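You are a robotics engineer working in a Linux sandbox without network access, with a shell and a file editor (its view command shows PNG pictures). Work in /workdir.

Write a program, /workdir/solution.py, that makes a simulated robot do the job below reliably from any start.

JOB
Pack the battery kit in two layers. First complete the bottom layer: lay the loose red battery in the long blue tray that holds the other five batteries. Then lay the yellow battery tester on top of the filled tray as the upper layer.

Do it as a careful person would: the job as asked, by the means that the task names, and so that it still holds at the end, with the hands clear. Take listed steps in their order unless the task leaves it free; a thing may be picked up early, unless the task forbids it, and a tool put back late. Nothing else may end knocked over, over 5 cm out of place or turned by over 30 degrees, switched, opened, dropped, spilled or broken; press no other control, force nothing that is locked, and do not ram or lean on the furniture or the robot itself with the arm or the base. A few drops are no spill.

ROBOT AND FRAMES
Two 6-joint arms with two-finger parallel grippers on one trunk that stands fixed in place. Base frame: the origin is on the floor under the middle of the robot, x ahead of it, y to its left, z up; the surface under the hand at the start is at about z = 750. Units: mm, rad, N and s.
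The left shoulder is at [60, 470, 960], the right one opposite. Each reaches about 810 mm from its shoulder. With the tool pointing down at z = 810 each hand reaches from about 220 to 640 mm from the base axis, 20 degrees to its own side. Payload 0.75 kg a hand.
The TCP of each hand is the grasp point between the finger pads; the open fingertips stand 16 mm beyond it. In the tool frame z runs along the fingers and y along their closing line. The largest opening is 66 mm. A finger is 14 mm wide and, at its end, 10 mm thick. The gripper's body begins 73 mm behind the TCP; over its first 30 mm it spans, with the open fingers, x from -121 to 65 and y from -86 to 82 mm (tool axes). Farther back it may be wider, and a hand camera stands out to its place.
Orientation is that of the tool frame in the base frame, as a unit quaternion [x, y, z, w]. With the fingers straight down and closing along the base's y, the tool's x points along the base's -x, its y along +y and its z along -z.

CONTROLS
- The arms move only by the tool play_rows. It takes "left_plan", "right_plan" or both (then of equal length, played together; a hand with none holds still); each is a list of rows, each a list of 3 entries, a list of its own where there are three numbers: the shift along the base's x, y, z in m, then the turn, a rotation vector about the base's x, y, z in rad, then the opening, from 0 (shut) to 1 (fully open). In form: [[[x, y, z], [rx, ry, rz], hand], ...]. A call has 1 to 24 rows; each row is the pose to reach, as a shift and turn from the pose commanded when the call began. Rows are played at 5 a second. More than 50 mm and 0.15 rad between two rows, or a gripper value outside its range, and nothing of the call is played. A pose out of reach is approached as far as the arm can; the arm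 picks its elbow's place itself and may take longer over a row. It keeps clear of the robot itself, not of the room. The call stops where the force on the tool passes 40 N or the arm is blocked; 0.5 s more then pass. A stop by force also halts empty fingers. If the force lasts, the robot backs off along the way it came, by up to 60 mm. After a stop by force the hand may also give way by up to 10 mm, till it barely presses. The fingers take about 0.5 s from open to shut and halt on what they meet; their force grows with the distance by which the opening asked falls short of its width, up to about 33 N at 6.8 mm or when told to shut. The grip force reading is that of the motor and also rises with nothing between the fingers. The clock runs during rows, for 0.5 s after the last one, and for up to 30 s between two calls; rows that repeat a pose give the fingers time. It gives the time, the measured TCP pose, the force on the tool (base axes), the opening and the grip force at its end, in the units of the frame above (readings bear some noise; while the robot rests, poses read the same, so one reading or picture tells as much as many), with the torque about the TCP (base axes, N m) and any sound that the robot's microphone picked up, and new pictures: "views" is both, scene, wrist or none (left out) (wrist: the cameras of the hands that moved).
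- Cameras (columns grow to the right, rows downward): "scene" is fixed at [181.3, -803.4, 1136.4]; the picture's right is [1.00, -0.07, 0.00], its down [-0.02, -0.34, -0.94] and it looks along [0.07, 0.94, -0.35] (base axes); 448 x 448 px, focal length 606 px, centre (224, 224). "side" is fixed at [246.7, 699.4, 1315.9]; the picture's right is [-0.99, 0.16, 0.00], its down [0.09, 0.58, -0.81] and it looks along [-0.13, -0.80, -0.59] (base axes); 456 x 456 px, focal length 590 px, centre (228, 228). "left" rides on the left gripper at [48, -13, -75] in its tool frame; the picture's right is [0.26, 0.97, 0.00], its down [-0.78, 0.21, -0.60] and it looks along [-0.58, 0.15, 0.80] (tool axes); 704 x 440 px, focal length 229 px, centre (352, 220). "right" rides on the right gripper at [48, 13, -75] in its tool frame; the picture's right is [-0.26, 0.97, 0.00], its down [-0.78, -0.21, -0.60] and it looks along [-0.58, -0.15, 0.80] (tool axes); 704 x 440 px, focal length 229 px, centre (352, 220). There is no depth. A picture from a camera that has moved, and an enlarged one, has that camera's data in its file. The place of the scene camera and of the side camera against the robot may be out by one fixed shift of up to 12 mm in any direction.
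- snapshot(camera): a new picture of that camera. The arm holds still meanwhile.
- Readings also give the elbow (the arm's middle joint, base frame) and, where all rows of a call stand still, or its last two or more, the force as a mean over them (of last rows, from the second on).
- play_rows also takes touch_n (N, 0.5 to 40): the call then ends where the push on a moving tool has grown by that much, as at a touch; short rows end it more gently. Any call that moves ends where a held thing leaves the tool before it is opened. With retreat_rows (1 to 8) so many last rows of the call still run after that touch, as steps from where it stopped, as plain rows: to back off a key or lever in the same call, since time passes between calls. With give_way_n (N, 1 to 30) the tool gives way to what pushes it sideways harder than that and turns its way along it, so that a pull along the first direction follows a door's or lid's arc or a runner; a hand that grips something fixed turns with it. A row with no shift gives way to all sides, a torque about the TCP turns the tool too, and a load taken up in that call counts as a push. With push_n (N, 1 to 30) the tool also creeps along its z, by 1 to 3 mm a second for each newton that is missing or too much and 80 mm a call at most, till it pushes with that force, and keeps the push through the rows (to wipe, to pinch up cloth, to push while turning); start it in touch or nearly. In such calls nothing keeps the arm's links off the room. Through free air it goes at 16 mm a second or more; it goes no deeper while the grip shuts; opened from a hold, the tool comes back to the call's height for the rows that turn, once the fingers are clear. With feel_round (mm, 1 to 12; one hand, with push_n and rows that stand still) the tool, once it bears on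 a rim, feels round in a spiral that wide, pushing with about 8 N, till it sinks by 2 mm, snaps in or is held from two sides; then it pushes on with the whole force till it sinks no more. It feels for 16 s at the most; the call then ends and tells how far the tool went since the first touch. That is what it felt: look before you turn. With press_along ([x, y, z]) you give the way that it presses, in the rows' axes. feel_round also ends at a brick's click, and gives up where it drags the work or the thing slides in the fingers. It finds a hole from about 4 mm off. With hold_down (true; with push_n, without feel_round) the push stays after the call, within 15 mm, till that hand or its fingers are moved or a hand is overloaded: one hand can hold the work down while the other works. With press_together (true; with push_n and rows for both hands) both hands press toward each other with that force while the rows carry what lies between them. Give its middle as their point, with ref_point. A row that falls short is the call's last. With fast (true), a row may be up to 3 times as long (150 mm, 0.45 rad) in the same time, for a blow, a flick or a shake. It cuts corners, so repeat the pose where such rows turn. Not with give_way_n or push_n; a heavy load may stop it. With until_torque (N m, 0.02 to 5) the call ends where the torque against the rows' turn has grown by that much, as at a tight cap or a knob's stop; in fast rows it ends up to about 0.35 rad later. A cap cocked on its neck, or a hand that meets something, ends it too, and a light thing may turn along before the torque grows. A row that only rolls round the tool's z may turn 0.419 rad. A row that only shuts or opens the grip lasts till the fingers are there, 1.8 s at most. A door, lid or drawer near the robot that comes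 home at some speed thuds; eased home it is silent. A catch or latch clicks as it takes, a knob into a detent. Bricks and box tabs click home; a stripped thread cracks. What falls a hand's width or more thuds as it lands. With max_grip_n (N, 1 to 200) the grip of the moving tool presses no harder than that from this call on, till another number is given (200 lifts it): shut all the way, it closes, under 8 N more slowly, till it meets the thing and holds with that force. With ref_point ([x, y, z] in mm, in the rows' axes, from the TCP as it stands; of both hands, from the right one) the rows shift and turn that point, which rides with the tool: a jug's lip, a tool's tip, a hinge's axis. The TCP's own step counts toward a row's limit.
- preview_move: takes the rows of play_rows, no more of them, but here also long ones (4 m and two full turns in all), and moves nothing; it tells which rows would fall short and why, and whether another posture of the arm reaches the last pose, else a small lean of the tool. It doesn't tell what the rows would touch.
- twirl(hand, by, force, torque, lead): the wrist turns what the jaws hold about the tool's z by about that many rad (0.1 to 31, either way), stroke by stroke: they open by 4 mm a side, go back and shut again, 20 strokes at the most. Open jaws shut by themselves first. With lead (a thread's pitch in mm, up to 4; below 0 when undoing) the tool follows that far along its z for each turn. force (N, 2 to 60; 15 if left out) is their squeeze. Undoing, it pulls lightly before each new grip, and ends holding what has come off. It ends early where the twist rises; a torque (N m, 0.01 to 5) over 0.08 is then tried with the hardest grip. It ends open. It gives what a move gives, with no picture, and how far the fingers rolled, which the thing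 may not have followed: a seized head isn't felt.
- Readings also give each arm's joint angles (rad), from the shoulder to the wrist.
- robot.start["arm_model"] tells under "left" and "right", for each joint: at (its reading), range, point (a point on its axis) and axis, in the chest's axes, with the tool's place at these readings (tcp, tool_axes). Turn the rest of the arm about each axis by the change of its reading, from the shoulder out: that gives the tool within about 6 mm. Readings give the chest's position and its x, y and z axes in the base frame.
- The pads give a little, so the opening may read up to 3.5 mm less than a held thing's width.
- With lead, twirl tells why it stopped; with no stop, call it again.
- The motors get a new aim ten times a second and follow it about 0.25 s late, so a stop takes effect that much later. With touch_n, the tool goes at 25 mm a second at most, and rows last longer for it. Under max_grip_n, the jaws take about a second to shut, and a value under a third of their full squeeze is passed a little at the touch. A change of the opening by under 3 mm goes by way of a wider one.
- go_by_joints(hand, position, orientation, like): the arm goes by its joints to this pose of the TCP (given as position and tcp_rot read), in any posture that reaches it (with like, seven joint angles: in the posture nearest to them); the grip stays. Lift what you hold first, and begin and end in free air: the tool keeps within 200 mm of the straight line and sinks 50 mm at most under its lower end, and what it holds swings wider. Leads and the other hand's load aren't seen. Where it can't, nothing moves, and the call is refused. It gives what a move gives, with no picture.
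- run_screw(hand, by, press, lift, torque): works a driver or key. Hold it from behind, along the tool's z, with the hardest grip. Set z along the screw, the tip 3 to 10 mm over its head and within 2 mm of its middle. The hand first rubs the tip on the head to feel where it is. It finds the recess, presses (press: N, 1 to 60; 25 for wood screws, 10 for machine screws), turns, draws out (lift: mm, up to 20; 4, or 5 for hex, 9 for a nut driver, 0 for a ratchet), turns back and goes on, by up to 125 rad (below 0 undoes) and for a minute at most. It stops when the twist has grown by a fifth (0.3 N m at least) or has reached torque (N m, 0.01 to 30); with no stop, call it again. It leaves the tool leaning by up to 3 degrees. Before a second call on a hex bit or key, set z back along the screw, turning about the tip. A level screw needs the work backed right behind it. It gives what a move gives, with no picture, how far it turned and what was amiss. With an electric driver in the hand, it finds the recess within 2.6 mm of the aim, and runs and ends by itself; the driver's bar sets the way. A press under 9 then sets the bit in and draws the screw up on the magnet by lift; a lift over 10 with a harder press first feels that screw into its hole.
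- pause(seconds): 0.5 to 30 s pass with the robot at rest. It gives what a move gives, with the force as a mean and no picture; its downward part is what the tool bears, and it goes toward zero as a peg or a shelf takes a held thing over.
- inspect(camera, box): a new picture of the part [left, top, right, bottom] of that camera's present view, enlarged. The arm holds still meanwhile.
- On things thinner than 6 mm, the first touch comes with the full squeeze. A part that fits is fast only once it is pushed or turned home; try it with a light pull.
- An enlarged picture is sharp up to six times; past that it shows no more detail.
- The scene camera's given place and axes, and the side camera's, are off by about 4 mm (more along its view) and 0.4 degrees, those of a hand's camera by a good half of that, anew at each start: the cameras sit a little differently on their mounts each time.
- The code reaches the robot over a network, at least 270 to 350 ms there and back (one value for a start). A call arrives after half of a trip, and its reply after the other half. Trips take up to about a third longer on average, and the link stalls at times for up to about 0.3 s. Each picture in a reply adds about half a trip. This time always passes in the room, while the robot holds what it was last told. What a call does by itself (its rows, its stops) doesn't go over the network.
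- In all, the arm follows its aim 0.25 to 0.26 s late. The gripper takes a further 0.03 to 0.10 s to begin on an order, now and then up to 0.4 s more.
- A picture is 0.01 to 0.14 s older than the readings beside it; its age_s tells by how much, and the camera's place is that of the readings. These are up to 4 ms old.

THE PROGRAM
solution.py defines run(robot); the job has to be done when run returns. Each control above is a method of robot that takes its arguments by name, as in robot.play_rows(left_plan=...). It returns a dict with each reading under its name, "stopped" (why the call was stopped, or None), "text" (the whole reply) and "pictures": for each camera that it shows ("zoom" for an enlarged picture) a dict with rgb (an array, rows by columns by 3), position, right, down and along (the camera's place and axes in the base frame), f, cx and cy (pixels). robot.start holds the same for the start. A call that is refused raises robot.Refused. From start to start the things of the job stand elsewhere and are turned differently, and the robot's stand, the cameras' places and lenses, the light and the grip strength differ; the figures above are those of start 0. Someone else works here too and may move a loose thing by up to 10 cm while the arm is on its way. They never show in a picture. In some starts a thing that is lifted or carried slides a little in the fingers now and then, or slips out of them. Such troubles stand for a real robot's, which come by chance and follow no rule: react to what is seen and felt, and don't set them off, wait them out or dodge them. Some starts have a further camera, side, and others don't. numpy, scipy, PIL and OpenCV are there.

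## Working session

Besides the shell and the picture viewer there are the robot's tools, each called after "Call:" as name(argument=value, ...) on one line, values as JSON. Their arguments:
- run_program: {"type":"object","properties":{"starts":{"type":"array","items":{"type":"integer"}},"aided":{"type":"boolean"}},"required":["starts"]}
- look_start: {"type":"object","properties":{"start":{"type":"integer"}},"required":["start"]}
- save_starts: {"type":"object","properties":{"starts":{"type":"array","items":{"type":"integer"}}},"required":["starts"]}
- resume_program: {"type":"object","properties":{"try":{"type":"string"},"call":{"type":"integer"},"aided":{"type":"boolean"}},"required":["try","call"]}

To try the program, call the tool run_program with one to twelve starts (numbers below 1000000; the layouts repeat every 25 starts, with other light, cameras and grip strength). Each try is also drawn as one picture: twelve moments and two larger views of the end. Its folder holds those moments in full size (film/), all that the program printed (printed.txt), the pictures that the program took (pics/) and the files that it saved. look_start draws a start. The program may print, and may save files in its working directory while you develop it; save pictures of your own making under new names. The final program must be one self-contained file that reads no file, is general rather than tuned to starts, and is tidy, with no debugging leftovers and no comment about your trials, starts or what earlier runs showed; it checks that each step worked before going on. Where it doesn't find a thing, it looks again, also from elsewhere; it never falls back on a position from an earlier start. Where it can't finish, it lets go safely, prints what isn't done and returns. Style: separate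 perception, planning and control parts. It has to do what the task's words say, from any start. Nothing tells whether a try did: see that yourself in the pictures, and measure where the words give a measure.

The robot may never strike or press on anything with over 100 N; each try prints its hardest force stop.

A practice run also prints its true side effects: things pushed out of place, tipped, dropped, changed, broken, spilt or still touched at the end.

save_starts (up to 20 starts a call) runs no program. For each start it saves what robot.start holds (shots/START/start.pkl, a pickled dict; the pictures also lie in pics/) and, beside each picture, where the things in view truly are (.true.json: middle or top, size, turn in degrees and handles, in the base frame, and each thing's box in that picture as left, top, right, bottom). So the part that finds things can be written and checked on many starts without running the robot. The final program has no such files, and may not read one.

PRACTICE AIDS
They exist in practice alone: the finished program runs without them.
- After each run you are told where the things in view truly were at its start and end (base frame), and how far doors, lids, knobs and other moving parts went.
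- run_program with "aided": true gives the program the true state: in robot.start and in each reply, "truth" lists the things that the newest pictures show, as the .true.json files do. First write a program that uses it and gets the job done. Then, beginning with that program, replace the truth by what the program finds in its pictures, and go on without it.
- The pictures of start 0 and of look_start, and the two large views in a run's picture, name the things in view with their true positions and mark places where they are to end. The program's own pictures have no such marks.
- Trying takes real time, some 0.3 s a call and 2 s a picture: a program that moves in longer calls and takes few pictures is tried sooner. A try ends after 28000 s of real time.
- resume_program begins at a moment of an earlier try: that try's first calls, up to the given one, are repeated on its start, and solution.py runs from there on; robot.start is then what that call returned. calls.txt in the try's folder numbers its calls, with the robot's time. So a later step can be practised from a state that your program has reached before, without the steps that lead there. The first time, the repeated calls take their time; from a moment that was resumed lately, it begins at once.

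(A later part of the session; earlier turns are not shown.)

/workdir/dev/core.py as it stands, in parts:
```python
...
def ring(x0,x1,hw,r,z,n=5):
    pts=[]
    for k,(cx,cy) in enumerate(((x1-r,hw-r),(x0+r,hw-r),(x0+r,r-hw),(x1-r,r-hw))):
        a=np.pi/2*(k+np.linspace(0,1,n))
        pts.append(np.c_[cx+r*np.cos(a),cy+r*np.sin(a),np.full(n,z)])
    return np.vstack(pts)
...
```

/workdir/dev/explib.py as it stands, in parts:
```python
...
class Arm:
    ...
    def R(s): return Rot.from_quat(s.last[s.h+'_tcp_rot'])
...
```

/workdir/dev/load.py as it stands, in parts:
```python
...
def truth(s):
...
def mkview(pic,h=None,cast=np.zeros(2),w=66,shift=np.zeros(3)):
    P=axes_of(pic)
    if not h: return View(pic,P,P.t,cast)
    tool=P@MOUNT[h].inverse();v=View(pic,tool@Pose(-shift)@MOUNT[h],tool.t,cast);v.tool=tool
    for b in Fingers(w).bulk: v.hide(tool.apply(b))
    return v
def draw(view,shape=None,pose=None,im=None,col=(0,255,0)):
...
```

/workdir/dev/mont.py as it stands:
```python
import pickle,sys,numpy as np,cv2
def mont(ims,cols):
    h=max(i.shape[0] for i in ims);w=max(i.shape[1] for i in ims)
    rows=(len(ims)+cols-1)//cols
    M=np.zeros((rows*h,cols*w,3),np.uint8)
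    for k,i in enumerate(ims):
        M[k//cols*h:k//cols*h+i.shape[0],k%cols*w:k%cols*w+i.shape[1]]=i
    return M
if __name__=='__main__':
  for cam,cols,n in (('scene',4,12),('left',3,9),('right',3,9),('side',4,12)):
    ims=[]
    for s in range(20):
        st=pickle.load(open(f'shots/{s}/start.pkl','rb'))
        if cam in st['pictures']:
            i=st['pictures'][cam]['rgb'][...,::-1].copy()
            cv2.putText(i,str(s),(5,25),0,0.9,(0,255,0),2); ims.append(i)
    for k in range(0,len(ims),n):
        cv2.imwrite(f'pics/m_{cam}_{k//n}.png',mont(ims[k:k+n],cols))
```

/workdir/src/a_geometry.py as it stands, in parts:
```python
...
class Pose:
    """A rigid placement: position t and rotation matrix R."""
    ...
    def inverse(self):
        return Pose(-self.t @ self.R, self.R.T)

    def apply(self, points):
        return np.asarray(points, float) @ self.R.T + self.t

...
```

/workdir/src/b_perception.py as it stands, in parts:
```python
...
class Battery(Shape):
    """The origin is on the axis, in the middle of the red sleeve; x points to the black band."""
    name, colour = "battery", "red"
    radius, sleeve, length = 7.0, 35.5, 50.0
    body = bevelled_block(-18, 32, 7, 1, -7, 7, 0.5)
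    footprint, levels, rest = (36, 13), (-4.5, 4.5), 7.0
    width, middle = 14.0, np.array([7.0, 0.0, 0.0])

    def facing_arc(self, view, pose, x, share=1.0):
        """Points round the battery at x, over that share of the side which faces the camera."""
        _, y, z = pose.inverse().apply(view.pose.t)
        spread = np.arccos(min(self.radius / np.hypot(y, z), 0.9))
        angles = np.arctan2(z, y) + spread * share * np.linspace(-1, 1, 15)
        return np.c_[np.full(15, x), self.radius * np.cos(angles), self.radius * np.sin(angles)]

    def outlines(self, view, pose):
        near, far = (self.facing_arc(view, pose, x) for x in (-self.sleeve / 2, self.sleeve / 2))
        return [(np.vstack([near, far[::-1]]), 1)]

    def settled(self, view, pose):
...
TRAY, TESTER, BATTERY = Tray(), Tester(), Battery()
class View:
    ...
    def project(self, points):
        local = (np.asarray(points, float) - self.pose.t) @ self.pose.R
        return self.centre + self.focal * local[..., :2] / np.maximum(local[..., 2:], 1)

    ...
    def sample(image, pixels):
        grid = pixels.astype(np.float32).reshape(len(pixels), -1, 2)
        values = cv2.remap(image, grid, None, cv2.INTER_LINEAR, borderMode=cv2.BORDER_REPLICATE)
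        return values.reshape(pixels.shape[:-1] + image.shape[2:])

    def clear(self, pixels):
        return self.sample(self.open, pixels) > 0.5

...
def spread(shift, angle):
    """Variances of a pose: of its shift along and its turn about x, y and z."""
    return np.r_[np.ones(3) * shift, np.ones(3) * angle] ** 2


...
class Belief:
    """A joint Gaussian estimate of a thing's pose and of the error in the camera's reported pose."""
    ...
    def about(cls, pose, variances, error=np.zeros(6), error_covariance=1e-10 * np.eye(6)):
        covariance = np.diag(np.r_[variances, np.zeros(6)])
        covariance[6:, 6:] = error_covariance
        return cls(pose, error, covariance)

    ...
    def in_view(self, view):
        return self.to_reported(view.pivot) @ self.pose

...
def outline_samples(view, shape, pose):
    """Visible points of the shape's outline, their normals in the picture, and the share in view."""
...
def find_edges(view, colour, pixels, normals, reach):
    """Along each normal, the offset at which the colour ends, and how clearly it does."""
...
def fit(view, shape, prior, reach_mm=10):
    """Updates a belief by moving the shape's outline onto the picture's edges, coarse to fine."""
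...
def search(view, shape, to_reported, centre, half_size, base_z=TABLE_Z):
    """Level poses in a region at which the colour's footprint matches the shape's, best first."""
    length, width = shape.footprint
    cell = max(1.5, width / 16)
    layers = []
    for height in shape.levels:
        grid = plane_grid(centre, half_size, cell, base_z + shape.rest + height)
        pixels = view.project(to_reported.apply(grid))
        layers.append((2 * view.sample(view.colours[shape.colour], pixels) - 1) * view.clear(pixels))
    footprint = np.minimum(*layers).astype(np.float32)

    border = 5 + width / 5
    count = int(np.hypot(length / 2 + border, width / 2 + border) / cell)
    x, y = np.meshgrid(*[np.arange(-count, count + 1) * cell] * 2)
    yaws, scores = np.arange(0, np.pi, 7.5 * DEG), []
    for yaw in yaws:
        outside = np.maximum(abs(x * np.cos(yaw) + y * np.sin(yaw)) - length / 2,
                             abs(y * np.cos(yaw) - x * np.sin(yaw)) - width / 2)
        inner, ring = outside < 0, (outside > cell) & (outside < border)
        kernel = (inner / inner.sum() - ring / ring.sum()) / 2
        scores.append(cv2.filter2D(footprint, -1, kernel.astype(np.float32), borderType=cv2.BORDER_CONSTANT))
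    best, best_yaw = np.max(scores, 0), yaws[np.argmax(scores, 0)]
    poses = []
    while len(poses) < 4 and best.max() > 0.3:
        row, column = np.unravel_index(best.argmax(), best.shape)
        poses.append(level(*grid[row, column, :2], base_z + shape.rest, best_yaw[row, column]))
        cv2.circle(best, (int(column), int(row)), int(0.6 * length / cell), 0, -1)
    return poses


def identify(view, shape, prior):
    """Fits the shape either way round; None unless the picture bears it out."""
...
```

```bash
cd /workdir/dev && python3 - <<'EOF'
import re
p='/workdir/src/b_perception.py';s=open(p).read()
s=s.replace("""        layers.append((2 * view.sample(view.colours[shape.colour], pixels) - 1) * view.clear(pixels))
    footprint = np.minimum(*layers).astype(np.float32)
""","""        layers.append(view.sample(view.colours[shape.colour], pixels) * view.clear(pixels))
    footprint = np.minimum(*layers)
""").replace("kernel = (inner / inner.sum() - ring / ring.sum()) / 2","kernel = inner / inner.sum() - 2 * ring / ring.sum()").replace("border = 5 + width / 5","border = 8 + width / 5").replace("(outside > cell) & (outside < border)","(outside > border / 4) & (outside < border)").replace("best.max() > 0.3","best.max() > 0.2")
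open(p,'w').write(s)
EOF
cat > t_bat.py <<'EOF'
from load import *
mounts=pickle.load(open('mounts.pkl','rb'))
items=[]
for s in(9,12):
    for tag,h,r,last in pickle.load(open(f'../runs/004_start{s}/log.pkl','rb')):
        if tag in('bat','batf','touch') and last[h+'_grip_width']>30: items.append((s,tag,r['pictures']['zoom'],last[h+'_grip_width']))
log=pickle.load(open('../runs/003_start5/log.pkl','rb'))
for k,w in((7,66),(9,40)): items.append((5,'z',log[k][1]['pictures']['zoom'],w))
def cost(v,b):
    P,n,_=outline_samples(v,BATTERY,b.in_view(v));px=v.project(b.in_view(v).apply(P));o,c=find_edges(v,'red',px,n,3);return np.mean(np.minimum(abs(o),1.5))
views=[(s,tag,mkview(pic,'right',w=w,shift=mounts[(s,'right')])) for s,tag,pic,w in items]
for r,L in((7,34.5),(7,35),(7,35.5),(7,36),(7,36.5)):
    BATTERY.radius,BATTERY.sleeve=r,L;C=[];ims=[];print(r,L)
    for s,tag,v in views:
        T=truth(s)['battery'];c=search(v,BATTERY,Pose(),T.t[:2],(60,60))
        b=Belief.about(c[0],spread((20,20,.5),(.005,.005,.3)),np.zeros(6),np.diag(spread(8,3.5*DEG)))
        b2=identify(v,BATTERY,b)
        if not b2: print('fail',s,tag);ims.append(draw(v,BATTERY,fit(v,BATTERY,b).in_view(v)));continue
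        q=v.tool.inverse()@b2.in_view(v);C.append(cost(v,b2));ims.append(draw(v,BATTERY,b2.in_view(v)))
        if L==35.5 or tag=='touch': print('  ',s,tag,f'tcpz {v.tool.t[2]:.1f} bat read {b2.in_view(v).t} in tool {q.t} axis {q.R[:,0]} sup {b2.support:.2f} cost {C[-1]:.2f} err',b2.error[:3],b2.error[3:]/DEG,'flip ok',round(b2.pose.R[:,0]@T.R[:,0]))
    print('mean cost',np.mean(C))
    if L==35.5: cv2.imwrite('../pics/a.png',mont([i[:,130:574] for i in ims[1:4]+ims[-6:-3]+ims[-2:]],4))
EOF
python3 t_bat.py
```

```text
7 34.5
fail 9 bat
fail 9 bat
fail 9 bat
fail 9 touch
   12 touch tcpz 765.9 bat read [ 347.53 -346.93  751.36] in tool [ 6.01 -0.   14.48] axis [-1.    0.04  0.06] sup 0.76 cost 0.76 err [-0.09  0.17  5.85] [ 2.16 -1.18  0.15] flip ok 1
mean cost 0.694901624284784
7 35
fail 9 bat
fail 9 bat
fail 9 bat
fail 9 touch
   12 touch tcpz 765.9 bat read [ 347.61 -346.79  751.28] in tool [ 5.85 -0.01 14.56] axis [-1.    0.03  0.07] sup 0.76 cost 0.75 err [-0.09  0.12  5.96] [ 2.76 -1.08  0.15] flip ok 1
mean cost 0.7283432112545569
7 35.5
   9 bat tcpz 901.1 bat read [ 274.25 -300.99  756.12] in tool [-12.02  -6.79 144.75] axis [ 0.99 -0.03  0.11] sup 0.77 cost 0.62 err [1.19 1.6  1.21] [-4.32  3.26 -0.05] flip ok 1
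   9 bat tcpz 847.9 bat read [ 272.59 -297.76  750.87] in tool [-10.63  -1.95  97.17] axis [ 0.99 -0.04  0.15] sup 0.81 cost 0.78 err [1.08 1.88 6.69] [-7.75  5.19 -0.12] flip ok 1
   9 batf tcpz 807.7 bat read [ 270.71 -296.28  750.65] in tool [-10.47   0.8   57.16] axis [ 0.99 -0.04  0.15] sup 0.87 cost 0.70 err [0.35 0.97 7.35] [-8.03  4.59 -0.17] flip ok 1
   9 batf tcpz 806.7 bat read [ 270.8  -296.25  750.83] in tool [-10.6    0.53  55.97] axis [ 0.99 -0.04  0.15] sup 0.87 cost 0.67 err [0.61 1.09 7.24] [-7.6   5.23 -0.15] flip ok 1
   9 bat tcpz 782.5 bat read [ 269.46 -296.22  749.42] in tool [-11.6    1.88  33.27] axis [ 1.   -0.03  0.04] sup 0.90 cost 0.30 err [0.   0.25 8.11] [-2.38  1.51 -0.11] flip ok 1
   9 bat tcpz 775.7 bat read [ 269.29 -295.78  748.82] in tool [-12.57   1.95  26.99] axis [ 1.   -0.02  0.02] sup 0.90 cost 0.40 err [-0.24 -0.14  8.45] [-1.06  0.97 -0.09] flip ok 1
fail 9 bat
fail 9 bat
fail 9 bat
fail 9 touch
   12 bat tcpz 895.4 bat read [ 347.9  -348.16  760.29] in tool [  4.63  -5.66 135.1 ] axis [-0.99  0.05 -0.09] sup 0.86 cost 0.79 err [ 0.64  1.59 -4.22] [-4.26  1.64  0.11] flip ok 1
   12 bat tcpz 845.4 bat read [ 347.48 -347.03  756.7 ] in tool [ 8.7  -0.05 88.6 ] axis [-0.99  0.05 -0.11] sup 0.81 cost 0.77 err [ 0.71  1.29 -1.24] [-5.85  3.55  0.16] flip ok 1
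   12 batf tcpz 805.4 bat read [ 347.28 -346.4   756.14] in tool [ 7.26  0.32 49.21] axis [-0.99  0.05 -0.11] sup 0.83 cost 0.79 err [ 0.31  0.95 -0.35] [-6.67  2.73  0.07] flip ok 1
   12 batf tcpz 804.5 bat read [ 347.02 -346.36  756.1 ] in tool [ 6.76 -0.3  48.34] axis [-0.99  0.05 -0.12] sup 0.84 cost 0.77 err [ 0.4   0.91 -0.27] [-6.51  3.25  0.11] flip ok 1
   12 bat tcpz 781.8 bat read [ 346.96 -345.9   755.25] in tool [ 5.65 -0.48 26.48] axis [-0.99  0.05 -0.09] sup 0.79 cost 0.84 err [0.2  0.44 1.04] [-5.39  2.59  0.11] flip ok 1
   12 bat tcpz 775.8 bat read [ 347.52 -345.49  753.19] in tool [ 4.1  -0.83 22.59] axis [-0.99  0.05 -0.09] sup 0.82 cost 0.76 err [0.09 0.31 3.32] [-4.86  2.42  0.1 ] flip ok 1
   12 bat tcpz 769.1 bat read [ 347.17 -346.16  751.71] in tool [ 4.56 -1.38 17.3 ] axis [-1.    0.04  0.03] sup 0.73 cost 0.64 err [-0.23 -0.12  5.37] [ 1.12 -0.69  0.13] flip ok 1
   12 bat tcpz 766.2 bat read [ 347.21 -346.22  751.75] in tool [ 5.26 -0.48 14.41] axis [-1.    0.03  0.04] sup 0.73 cost 0.74 err [-0.24 -0.12  5.38] [ 1.62 -0.77  0.14] flip ok 1
   12 bat tcpz 765.9 bat read [ 347.69 -346.58  751.29] in tool [ 5.61 -0.   14.55] axis [-1.    0.03  0.07] sup 0.75 cost 0.79 err [-0.12  0.1   5.95] [ 2.62 -1.43  0.15] flip ok 1
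   12 touch tcpz 765.9 bat read [ 347.7  -346.64  751.19] in tool [ 5.68 -0.02 14.66] axis [-1.    0.03  0.08] sup 0.76 cost 0.75 err [-0.12  0.09  6.09] [ 3.08 -1.5   0.16] flip ok 1
   5 z tcpz 805.8 bat read [ 394.67 -251.26  751.64] in tool [-9.37 -5.61 54.21] axis [ 0.98 -0.1   0.15] sup 0.84 cost 0.73 err [ 1.24 -0.08  6.14] [1.32 9.27 0.02] flip ok 1
   5 z tcpz 803.6 bat read [ 394.44 -251.03  751.81] in tool [-10.83  -4.18  51.86] axis [ 0.98 -0.11  0.15] sup 0.85 cost 0.69 err [ 1.2  -0.14  6.26] [1.57 9.11 0.05] flip ok 1
mean cost 0.6961777149504762
7 36
fail 9 bat
fail 9 bat
fail 9 bat
fail 9 touch
   12 touch tcpz 765.9 bat read [ 347.91 -346.14  751.33] in tool [ 5.14  0.04 14.52] axis [-1.    0.04  0.05] sup 0.75 cost 0.76 err [-0.13  0.07  5.8 ] [ 1.71 -0.84  0.14] flip ok 1
mean cost 0.6394691070637054
7 36.5
fail 9 bat
fail 9 bat
fail 9 bat
fail 9 touch
   12 touch tcpz 765.9 bat read [ 348.07 -345.62  751.64] in tool [ 4.59  0.14 14.22] axis [-1.    0.05  0.02] sup 0.75 cost 0.69 err [-0.13  0.06  5.35] [ 0.02 -0.24  0.13] flip ok 1
mean cost 0.5290284265760713
```

View /workdir/pics/a.png

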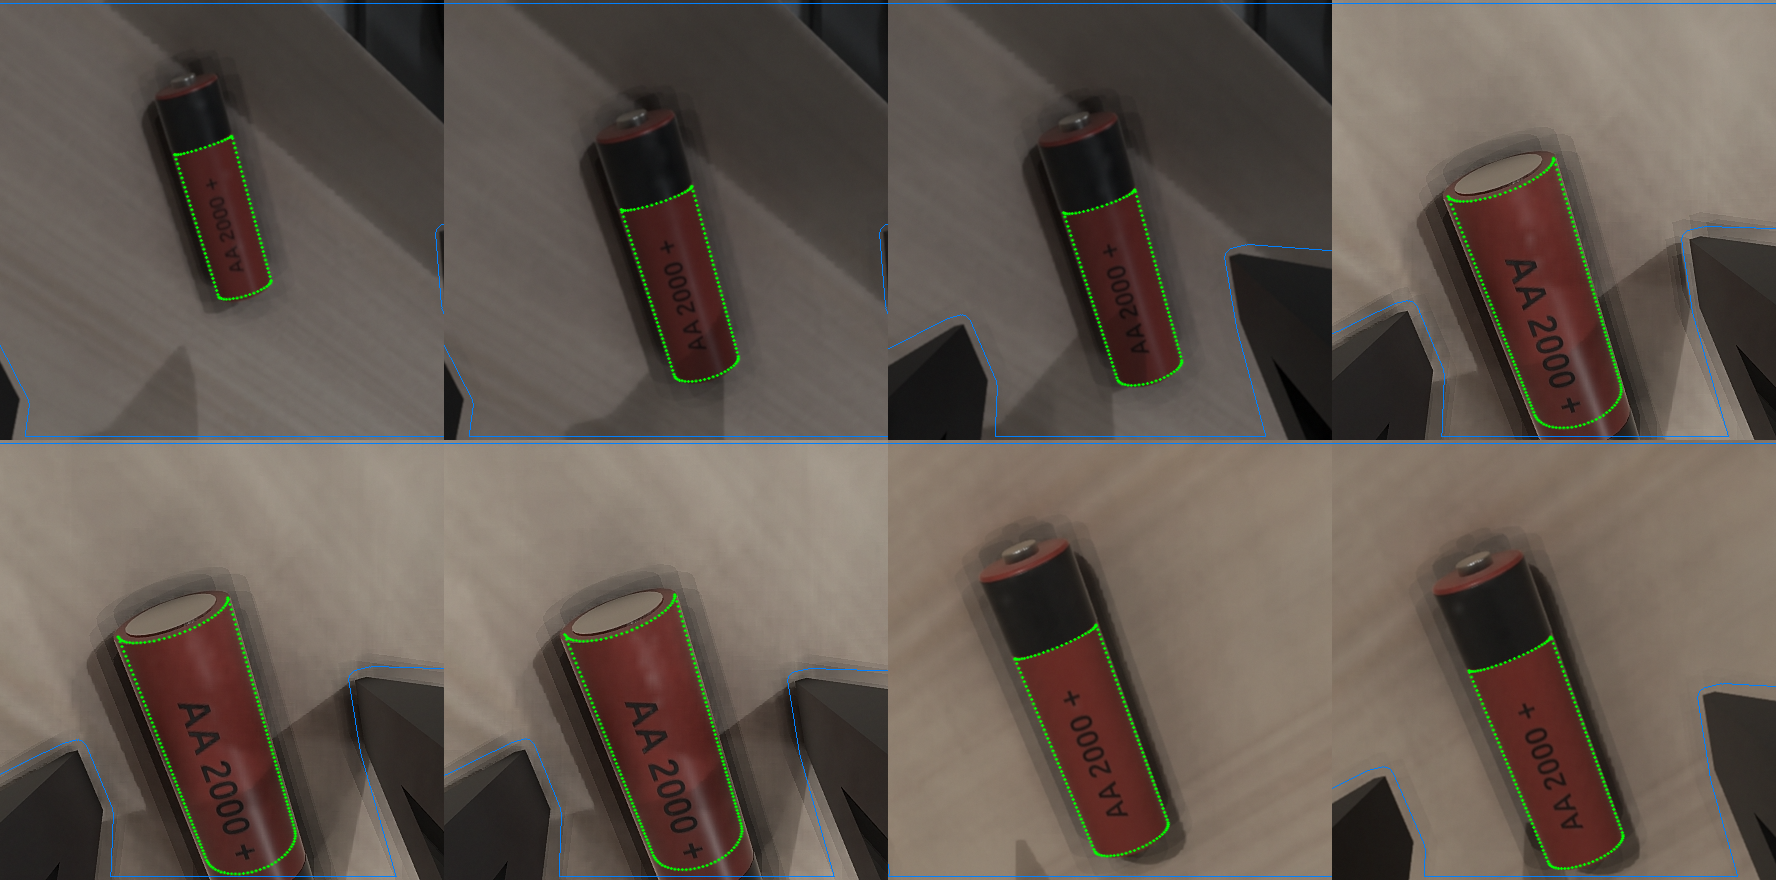

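```bash
cd /workdir/dev && python3 - <<'EOF'
p='/workdir/src/b_perception.py';s=open(p).read()
s=s.replace("""        near, far = (self.facing_arc(view, pose, x) for x in (-self.sleeve / 2, self.sleeve / 2))
        return [(np.vstack([near, far[::-1]]), 1)]
""","""        minus, band = (self.facing_arc(view, pose, x) for x in (-self.sleeve / 2, self.sleeve / 2))
        if pose.inverse().apply(view.pose.t)[0] < -self.sleeve / 2:
            minus[2:-2, 1:] *= 0.8      # the red reaches round to the metal end face
            minus[2:-2, 0] -= self.cap
        return [(np.vstack([minus, band[::-1]]), 1)]
""").replace("radius, sleeve, length = 7.0, 35.5, 50.0","radius, sleeve, length = 7.0, 37.5, 50.0\n    cap=0.5;symmetric=False")
open(p,'w').write(s)
EOF
cat > t_bat.py <<'EOF'
from load import *
mounts=pickle.load(open('mounts.pkl','rb'))
items=[]
for s in(9,12):
    for tag,h,r,last in pickle.load(open(f'../runs/004_start{s}/log.pkl','rb')):
        if tag in('bat','batf','touch') and last[h+'_grip_width']>30: items.append((s,tag,r['pictures']['zoom'],last[h+'_grip_width']))
log=pickle.load(open('../runs/003_start5/log.pkl','rb'))
for k,w in((7,66),(9,40)): items.append((5,'z',log[k][1]['pictures']['zoom'],w))
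def cost(v,b):
    P,n,_=outline_samples(v,BATTERY,b.in_view(v));px=v.project(b.in_view(v).apply(P));o,c=find_edges(v,'red',px,n,3);return np.mean(np.minimum(abs(o),1.5))
views=[(s,tag,mkview(pic,'right',w=w,shift=mounts[(s,'right')])) for s,tag,pic,w in items]
for r,L,cap in eval(sys.argv[1]):
    BATTERY.radius,BATTERY.sleeve,BATTERY.cap=r,L,cap;C=[];ims=[];print(r,L,cap);ls=None
    for s,tag,v in views:
        T=truth(s)['battery']
        if s!=ls:
            c=search(v,BATTERY,Pose(),T.t[:2],(60,60))
            b=Belief.about(c[0],spread((20,20,.5),(.005,.005,.3)),np.zeros(6),np.diag(spread(8,3.5*DEG)));b2=identify(v,BATTERY,b)
        else: b2=fit(v,BATTERY,Belief.about(b2.pose,spread((20,20,.5),(.005,.005,.3)),b2.error,np.diag(spread(8,(3*DEG,5*DEG,.01)))),5)
        ls=s
        q=v.tool.inverse()@b2.in_view(v);C.append((s,cost(v,b2)));ims.append(draw(v,BATTERY,b2.in_view(v)))
        if len(sys.argv)>2 or tag=='touch': print('  ',s,tag,f'tcpz {v.tool.t[2]:.1f} bat read {b2.in_view(v).t} in tool {q.t} axis {q.R[:,0]} sup {b2.support:.2f} cost {C[-1][1]:.2f} tilt {b2.in_view(v).R[2,0]/DEG:.1f}')
    C=np.array(C);print('mean cost',[round(C[C[:,0]==s,1].mean(),2) for s in(9,12,5)])
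cv2.imwrite('../pics/a.png',mont([i[:,130:574] for i in ims[4:6]+ims[8:10]+ims[-6:-4]+ims[-3:-1]],4))
EOF
python3 t_bat.py "[(7,36.5,.5),(7,37,.5),(7,37.5,.5),(7,38,.5),(7,37.5,0),(7,37.5,1)]"; python3 t_bat.py "[(7,37.5,.5)]" v
```

```text
7 36.5 0.5
   9 touch tcpz 766.1 bat read [ 270.44 -293.64  747.49] in tool [-14.63   2.46  18.72] axis [ 1.   -0.04  0.09] sup 0.82 cost 0.67 tilt -5.5
   12 touch tcpz 765.9 bat read [ 348.37 -345.24  751.21] in tool [ 4.13  0.06 14.65] axis [-1.    0.03  0.07] sup 0.82 cost 0.77 tilt -3.2
mean cost [np.float64(0.52), np.float64(0.57), np.float64(0.46)]
7 37 0.5
   9 touch tcpz 766.1 bat read [ 270.33 -293.65  747.92] in tool [-14.56   2.54  18.28] axis [ 1.   -0.04  0.08] sup 0.76 cost 0.68 tilt -5.1
   12 touch tcpz 765.9 bat read [ 348.5  -344.96  751.19] in tool [ 3.82  0.08 14.68] axis [-1.    0.04  0.07] sup 0.80 cost 0.73 tilt -3.0
mean cost [np.float64(0.46), np.float64(0.52), np.float64(0.32)]
7 37.5 0.5
   9 touch tcpz 766.1 bat read [ 270.67 -293.26  747.6 ] in tool [-15.07   2.49  18.61] axis [ 1.   -0.04  0.09] sup 0.81 cost 0.68 tilt -5.5
   12 touch tcpz 765.9 bat read [ 348.6  -344.71  751.27] in tool [ 3.55  0.11 14.6 ] axis [-1.    0.04  0.06] sup 0.79 cost 0.74 tilt -2.7
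mean cost [np.float64(0.45), np.float64(0.49), np.float64(0.22)]
7 38 0.5
   9 touch tcpz 766.1 bat read [ 270.67 -293.18  747.88] in tool [-15.13   2.54  18.33] axis [ 1.   -0.04  0.08] sup 0.79 cost 0.69 tilt -5.2
   12 touch tcpz 765.9 bat read [ 348.92 -343.94  751.63] in tool [ 2.72  0.2  14.26] axis [-1.    0.04  0.  ] sup 0.81 cost 0.82 tilt 0.8
mean cost [np.float64(0.41), np.float64(0.53), np.float64(0.19)]
7 37.5 0
   9 touch tcpz 766.1 bat read [ 270.75 -293.2   747.43] in tool [-15.16   2.47  18.78] axis [ 1.   -0.04  0.09] sup 0.82 cost 0.70 tilt -5.5
   12 touch tcpz 765.9 bat read [ 348.48 -344.9   751.38] in tool [ 3.77  0.12 14.49] axis [-1.    0.04  0.04] sup 0.81 cost 0.76 tilt -1.4
mean cost [np.float64(0.44), np.float64(0.49), np.float64(0.31)]
7 37.5 1
   9 touch tcpz 766.1 bat read [ 270.73 -293.23  747.46] in tool [-15.13   2.46  18.74] axis [ 1.   -0.04  0.09] sup 0.81 cost 0.69 tilt -5.4
   12 touch tcpz 765.9 bat read [ 349.05 -343.65  751.66] in tool [ 2.39  0.22 14.24] axis [-1.    0.05 -0.  ] sup 0.79 cost 0.80 tilt 1.2
mean cost [np.float64(0.43), np.float64(0.55), np.float64(0.22)]
7 37.5 0.5
   9 bat tcpz 901.1 bat read [ 276.25 -299.21  747.39] in tool [-14.73  -7.48 153.44] axis [ 1.   -0.02  0.02] sup 0.97 cost 0.53 tilt -0.5
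   9 bat tcpz 847.9 bat read [ 273.37 -297.1   748.02] in tool [-11.6   -2.21 100.02] axis [ 1.   -0.03  0.08] sup 0.97 cost 0.24 tilt -4.8
   9 batf tcpz 807.7 bat read [ 271.29 -295.75  748.83] in tool [-11.22   0.63  58.99] axis [ 1.   -0.03  0.07] sup 0.95 cost 0.23 tilt -4.6
   9 batf tcpz 806.7 bat read [ 271.34 -295.78  749.07] in tool [-11.27   0.37  57.74] axis [ 1.   -0.03  0.06] sup 0.96 cost 0.20 tilt -4.4
   9 bat tcpz 782.5 bat read [ 270.16 -295.26  749.24] in tool [-12.79   1.88  33.46] axis [ 1.   -0.03  0.05] sup 0.93 cost 0.28 tilt -3.3
   9 bat tcpz 775.7 bat read [ 270.13 -294.6   748.83] in tool [-14.01   1.98  26.99] axis [ 1.   -0.03  0.05] sup 0.89 cost 0.41 tilt -3.2
   9 bat tcpz 769.9 bat read [ 269.97 -294.41  748.72] in tool [-14.31   2.24  21.3 ] axis [ 1.   -0.03  0.06] sup 0.89 cost 0.57 tilt -3.8
   9 bat tcpz 766.2 bat read [ 270.64 -293.53  747.87] in tool [-15.     2.37  18.43] axis [ 1.   -0.04  0.08] sup 0.78 cost 0.69 tilt -4.8
   9 bat tcpz 766.1 bat read [ 270.61 -293.45  747.68] in tool [-14.95   2.51  18.54] axis [ 1.   -0.04  0.08] sup 0.79 cost 0.62 tilt -5.1
   9 touch tcpz 766.1 bat read [ 270.67 -293.26  747.6 ] in tool [-15.07   2.49  18.61] axis [ 1.   -0.04  0.09] sup 0.81 cost 0.68 tilt -5.5
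   12 bat tcpz 895.4 bat read [ 349.12 -346.79  751.64] in tool [  2.74  -6.31 143.71] axis [-1.    0.04 -0.  ] sup 0.99 cost 0.29 tilt -0.6
   12 bat tcpz 845.4 bat read [ 348.26 -346.06  752.92] in tool [ 7.52 -0.31 92.38] axis [-1.    0.04  0.02] sup 0.97 cost 0.26 tilt -0.2
   12 batf tcpz 805.4 bat read [ 347.87 -345.65  754.01] in tool [ 6.35  0.14 51.35] axis [-1.    0.04  0.03] sup 0.95 cost 0.24 tilt -1.0
   12 batf tcpz 804.5 bat read [ 347.64 -345.59  753.96] in tool [ 5.82 -0.5  50.5 ] axis [-1.    0.04  0.03] sup 0.95 cost 0.26 tilt -0.9
   12 bat tcpz 781.8 bat read [ 347.81 -344.7   753.27] in tool [ 4.22 -0.68 28.48] axis [-1.    0.03 -0.  ] sup 0.92 cost 0.50 tilt 0.7
   12 bat tcpz 775.8 bat read [ 348.44 -343.99  751.89] in tool [ 2.35 -0.96 23.9 ] axis [-1.    0.04 -0.04] sup 0.91 cost 0.52 tilt 2.8
   12 bat tcpz 769.1 bat read [ 348.21 -343.87  752.02] in tool [ 2.04 -1.22 17.01] axis [-1.    0.04 -0.03] sup 0.86 cost 0.62 tilt 2.2
   12 bat tcpz 766.2 bat read [ 348.23 -343.91  752.26] in tool [ 2.73 -0.29 13.94] axis [-1.    0.04 -0.02] sup 0.77 cost 0.75 tilt 1.9
   12 bat tcpz 765.9 bat read [ 348.68 -344.49  751.38] in tool [ 3.31  0.13 14.5 ] axis [-1.    0.04  0.04] sup 0.79 cost 0.76 tilt -1.3
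   12 touch tcpz 765.9 bat read [ 348.6  -344.71  751.27] in tool [ 3.55  0.11 14.6 ] axis [-1.    0.04  0.06] sup 0.79 cost 0.74 tilt -2.7
   5 z tcpz 805.8 bat read [ 395.13 -251.56  750.22] in tool [-9.87 -5.82 55.63] axis [ 0.99 -0.09  0.06] sup 0.96 cost 0.19 tilt -4.0
   5 z tcpz 803.6 bat read [ 395.04 -251.37  750.12] in tool [-11.49  -4.39  53.55] axis [ 0.99 -0.09  0.06] sup 0.96 cost 0.25 tilt -4.2
mean cost [np.float64(0.45), np.float64(0.49), np.float64(0.22)]
```

```bash
cd /workdir/dev && for s in 9 12; do grep -E "^(bat|touch|close|lift|held|grip|down|[a-z]*) right" ../runs/004_start$s/printed.txt | cut -c1-170 | head -24; echo; done; python3 - <<'EOF'
from load import *
mounts=pickle.load(open('mounts.pkl','rb'));print(mounts[(9,'right')],mounts[(12,'right')])
ims=[]
for s in(9,12):
    L=pickle.load(open(f'../runs/004_start{s}/log.pkl','rb'));print([(t,h[0]) for t,h,r,l in L])
    for tag,h,r,last in L:
        if tag in('touch','held') and 'zoom' in r['pictures']: ims.append(r['pictures']['zoom']['rgb'][...,::-1])
cv2.imwrite('../pics/a.png',mont([cv2.convertScaleAbs(i,alpha=1.4) for i in ims[:6]],3))
EOF
```

```text
 right t 13.1 cmd [ 263. -306.  900.] err [1.2 0.  1.1] rot [ 0.1  1.1 -0.5] F [10.7, 7.5, -0.1] w 65.8 None
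 right t 15.6 cmd [ 263. -306.  840.] err [1.4 0.1 7.9] rot [ 0.8  0.  -0.4] F [2.2, 0.8, 7.1] w 65.8 None
 right t 18.0 cmd [ 263. -306.  800.] err [1.9 0.6 7.8] rot [ 0.8  0.  -0.3] F [1.5, 0.7, 6.9] w 65.8 None
 right t 20.6 cmd [ 263. -306.  800.] err [1.4 0.5 7.1] rot [ 0.9 -0.  -0.3] F [2.7, 1.1, 3.9] w 16.2 None
 right t 23.5 cmd [ 263. -306.  800.] err [1.4 0.5 6.9] rot [ 0.9 -0.2 -0.3] F [3.7, 2.7, 1.4] w 39.3 None
 right t 25.9 cmd [ 263. -306.  776.] err [ 0.6 -0.4  6.7] rot [ 0.8 -0.1 -0.3] F [2.8, 2.0, 8.3] w 39.3 None
 right t 27.8 cmd [ 263. -306.  774.] err [-0.1 -1.1  5.7] rot [ 0.6  0.2 -0.3] F [-2.2, -0.5, 6.3] w 39.3 None
 right t 29.3 cmd [ 263. -306.  772.] err [-0.1 -0.9  6.3] rot [ 0.6  0.2 -0.3] F [-0.2, -0.3, 7.1] w 39.3 None
 right t 30.7 cmd [ 263. -306.  770.] err [ 0.1 -0.9  5.9] rot [ 0.6  0.2 -0.3] F [-0.2, -1.8, 6.7] w 39.3 None
 right t 32.6 cmd [ 263. -306.  768.] err [ 0.  -1.   6.3] rot [ 0.6  0.2 -0.3] F [-0.7, -0.7, 6.7] w 39.3 None
 right t 34.1 cmd [ 263. -306.  766.] err [ 0.  -0.8  6.5] rot [ 0.6  0.2 -0.3] F [-1.0, -0.7, 8.0] w 39.3 None
 right t 35.5 cmd [ 263. -306.  764.] err [ 0.1 -0.9  6. ] rot [ 0.6  0.2 -0.3] F [0.0, -1.6, 6.8] w 39.3 None
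 right t 37.5 cmd [ 263. -306.  762.] err [ 0.1 -0.8  6.3] rot [ 0.6  0.2 -0.3] F [0.1, -0.9, 6.5] w 39.3 None
 right t 38.9 cmd [ 263. -306.  760.] err [ 0.2 -0.7  6.2] rot [ 0.6  0.2 -0.3] F [-1.2, -0.6, 9.8] w 39.4 None
 right t 40.4 cmd [ 263. -306.  758.] err [ 0.3 -0.8  8. ] rot [ 0.7  0.1 -0.3] F [-4.1, -2.8, 19.8] w 38.9 None
 right t 42.3 cmd [ 263. -306.  756.] err [ 0.5 -0.8  9.9] rot [ 0.6  0.1 -0.3] F [-5.0, -3.4, 25.5] w 38.8 None
 right t 43.7 cmd [ 263. -306.  754.] err [ 0.7 -0.9 11.8] rot [ 0.8  0.  -0.4] F [-6.8, -5.9, 35.0] w 38.6 None
 right t 45.0 cmd [ 263. -306.  752.] err [ 0.5 -0.8 14. ] rot [ 0.7 -0.  -0.5] F [-4.2, -1.1, 4.0] w 38.6 stopped in row 2 (right hand): the force on the tool passed its
 right t 48.2 cmd [ 263. -306.  752.] err [ 0.9 -0.9 14.1] rot [ 0.7 -0.1 -0.5] F [2.3, 0.5, 2.4] w 12.8 None
 right t 50.4 cmd [ 263. -306.  830.] err [-3.6 -3.6  6.8] rot [ 0.1  0.8 -0.4] F [-1.0, -0.2, -12.0] w 12.8 None
 right t 54.0 cmd [ 377. -104.  870.] err [ 0.8 -3.6 13.8] rot [-0.5 -0.7 -0.5] F [-11.8, -15.3, -1.4] w 12.8 None
 right t 57.1 cmd [ 377. -104.  810.] err [ 2.9 -1.  17.1] rot [-0.1 -0.9 -0.5] F [2.8, 3.2, 4.8] w 12.8 None

 right t 13.4 cmd [ 349. -342.  900.] err [-0.2  0.  -4.5] rot [-0.1  1.4 -0.2] F [14.1, 7.2, -2.4] w 66.1 None
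 right t 15.9 cmd [ 349. -342.  840.] err [2.6 1.2 5.7] rot [ 0.7 -0.1 -0.2] F [2.3, 1.4, 6.9] w 66.1 None
 right t 18.3 cmd [ 349. -342.  800.] err [1.7 0.9 5.5] rot [ 0.8 -0.2 -0.2] F [2.7, 1.9, 7.0] w 66.1 None
 right t 21.0 cmd [ 349. -342.  800.] err [1.  0.9 4.9] rot [ 0.7 -0.1 -0.2] F [1.7, 0.3, 5.2] w 16.4 None
 right t 24.0 cmd [ 349. -342.  800.] err [0.9 0.9 4.6] rot [ 0.7 -0.1 -0.2] F [6.5, 2.2, -0.5] w 39.4 None
 right t 26.4 cmd [ 349. -342.  776.] err [0.1 0.7 5.8] rot [ 0.7 -0.1 -0.2] F [3.7, 0.7, 6.5] w 39.4 None
 right t 28.3 cmd [ 349. -342.  774.] err [-0.8  0.1  5.4] rot [ 0.6  0.1 -0.2] F [-1.4, 0.7, 6.5] w 39.4 None
 right t 29.7 cmd [ 349. -342.  772.] err [-0.6  0.1  5.4] rot [ 0.6  0.1 -0.2] F [-0.8, 1.0, 5.4] w 39.4 None
 right t 31.2 cmd [ 349. -342.  770.] err [-0.4 -0.2  5.9] rot [ 0.6  0.1 -0.2] F [-1.9, 0.0, 6.9] w 39.4 None
 right t 33.1 cmd [ 349. -342.  768.] err [-0.4  0.   6.2] rot [ 0.6  0.1 -0.2] F [-1.4, 0.5, 5.5] w 39.4 None
 right t 34.5 cmd [ 349. -342.  766.] err [-0.6 -0.1  5.7] rot [ 0.6  0.1 -0.2] F [-0.3, 0.7, 5.9] w 39.4 None
 right t 35.9 cmd [ 349. -342.  764.] err [-0.9 -0.1  5.3] rot [ 0.7  0.3 -0.2] F [-2.6, -0.6, 5.9] w 39.4 None
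 right t 37.8 cmd [ 349. -342.  762.] err [-0.8  0.1  5.5] rot [ 0.7  0.3 -0.2] F [-2.9, 0.0, 6.6] w 39.4 None
 right t 39.2 cmd [ 349. -342.  760.] err [0.1 0.1 6.5] rot [ 0.8  0.1 -0.2] F [-0.1, 0.8, 10.2] w 39.2 None
 right t 40.8 cmd [ 349. -342.  758.] err [0.3 0.  8.4] rot [ 0.9  0.  -0.2] F [-2.9, 1.3, 14.7] w 39.2 None
 right t 42.6 cmd [ 349. -342.  756.] err [ 0.4  0.  10.3] rot [ 0.9  0.  -0.3] F [-6.7, -3.6, 21.9] w 38.7 None
 right t 44.1 cmd [ 349. -342.  754.] err [ 0.6 -0.1 12.1] rot [ 0.9 -0.1 -0.5] F [-7.9, -4.7, 28.0] w 38.4 None
 right t 45.5 cmd [ 349. -342.  752.] err [ 1.  -0.2 14. ] rot [ 1.  -0.3 -0.6] F [-9.1, -3.3, 33.3] w 37.9 None
 right t 47.6 cmd [ 349. -342.  752.] err [ 6.2 -3.1 14.2] rot [ 0.9 -1.3 -0.7] F [0.1, 0.7, 1.7] w 17.6 stopped in row 1 (right hand): the force on the tool passed its l
 right t 49.7 cmd [ 349. -342.  830.] err [ 1.1 -5.   5.8] rot [ 0.4  0.1 -0.5] F [-1.9, -0.4, -11.3] w 0.3 None
 right t 53.4 cmd [ 312. -106.  870.] err [ 9.  -6.8 12.9] rot [-1.6 -1.7 -0.5] F [-9.7, -15.1, -0.9] w 0.3 None
 right t 56.5 cmd [ 312. -106.  810.] err [11.  -1.6 17.7] rot [-1.2 -2.  -0.6] F [1.9, 2.4, 5.8] w 0.3 None

[-1.92 -0.5   1.27] [ 0.84  1.33 -0.27]
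[('fing', 'l'), ('fing', 'l'), ('fing', 'l'), ('bat', 'r'), ('bat', 'r'), ('batf', 'r'), ('batf', 'r'), ('batf', 'r'), ('bat', 'r'), ('bat', 'r'), ('bat', 'r'), ('bat', 'r'), ('bat', 'r'), ('touch', 'r'), ('held', 'r'), ('held', 'r'), ('tray', 'r'), ('held', 'r'), ('tray', 'r'), ('held', 'r')]
[('fing', 'l'), ('fing', 'l'), ('fing', 'l'), ('bat', 'r'), ('bat', 'r'), ('batf', 'r'), ('batf', 'r'), ('batf', 'r'), ('bat', 'r'), ('bat', 'r'), ('bat', 'r'), ('bat', 'r'), ('bat', 'r'), ('touch', 'r'), ('held', 'r'), ('held', 'r'), ('tray', 'r'), ('held', 'r'), ('tray', 'r'), ('held', 'r')]
```

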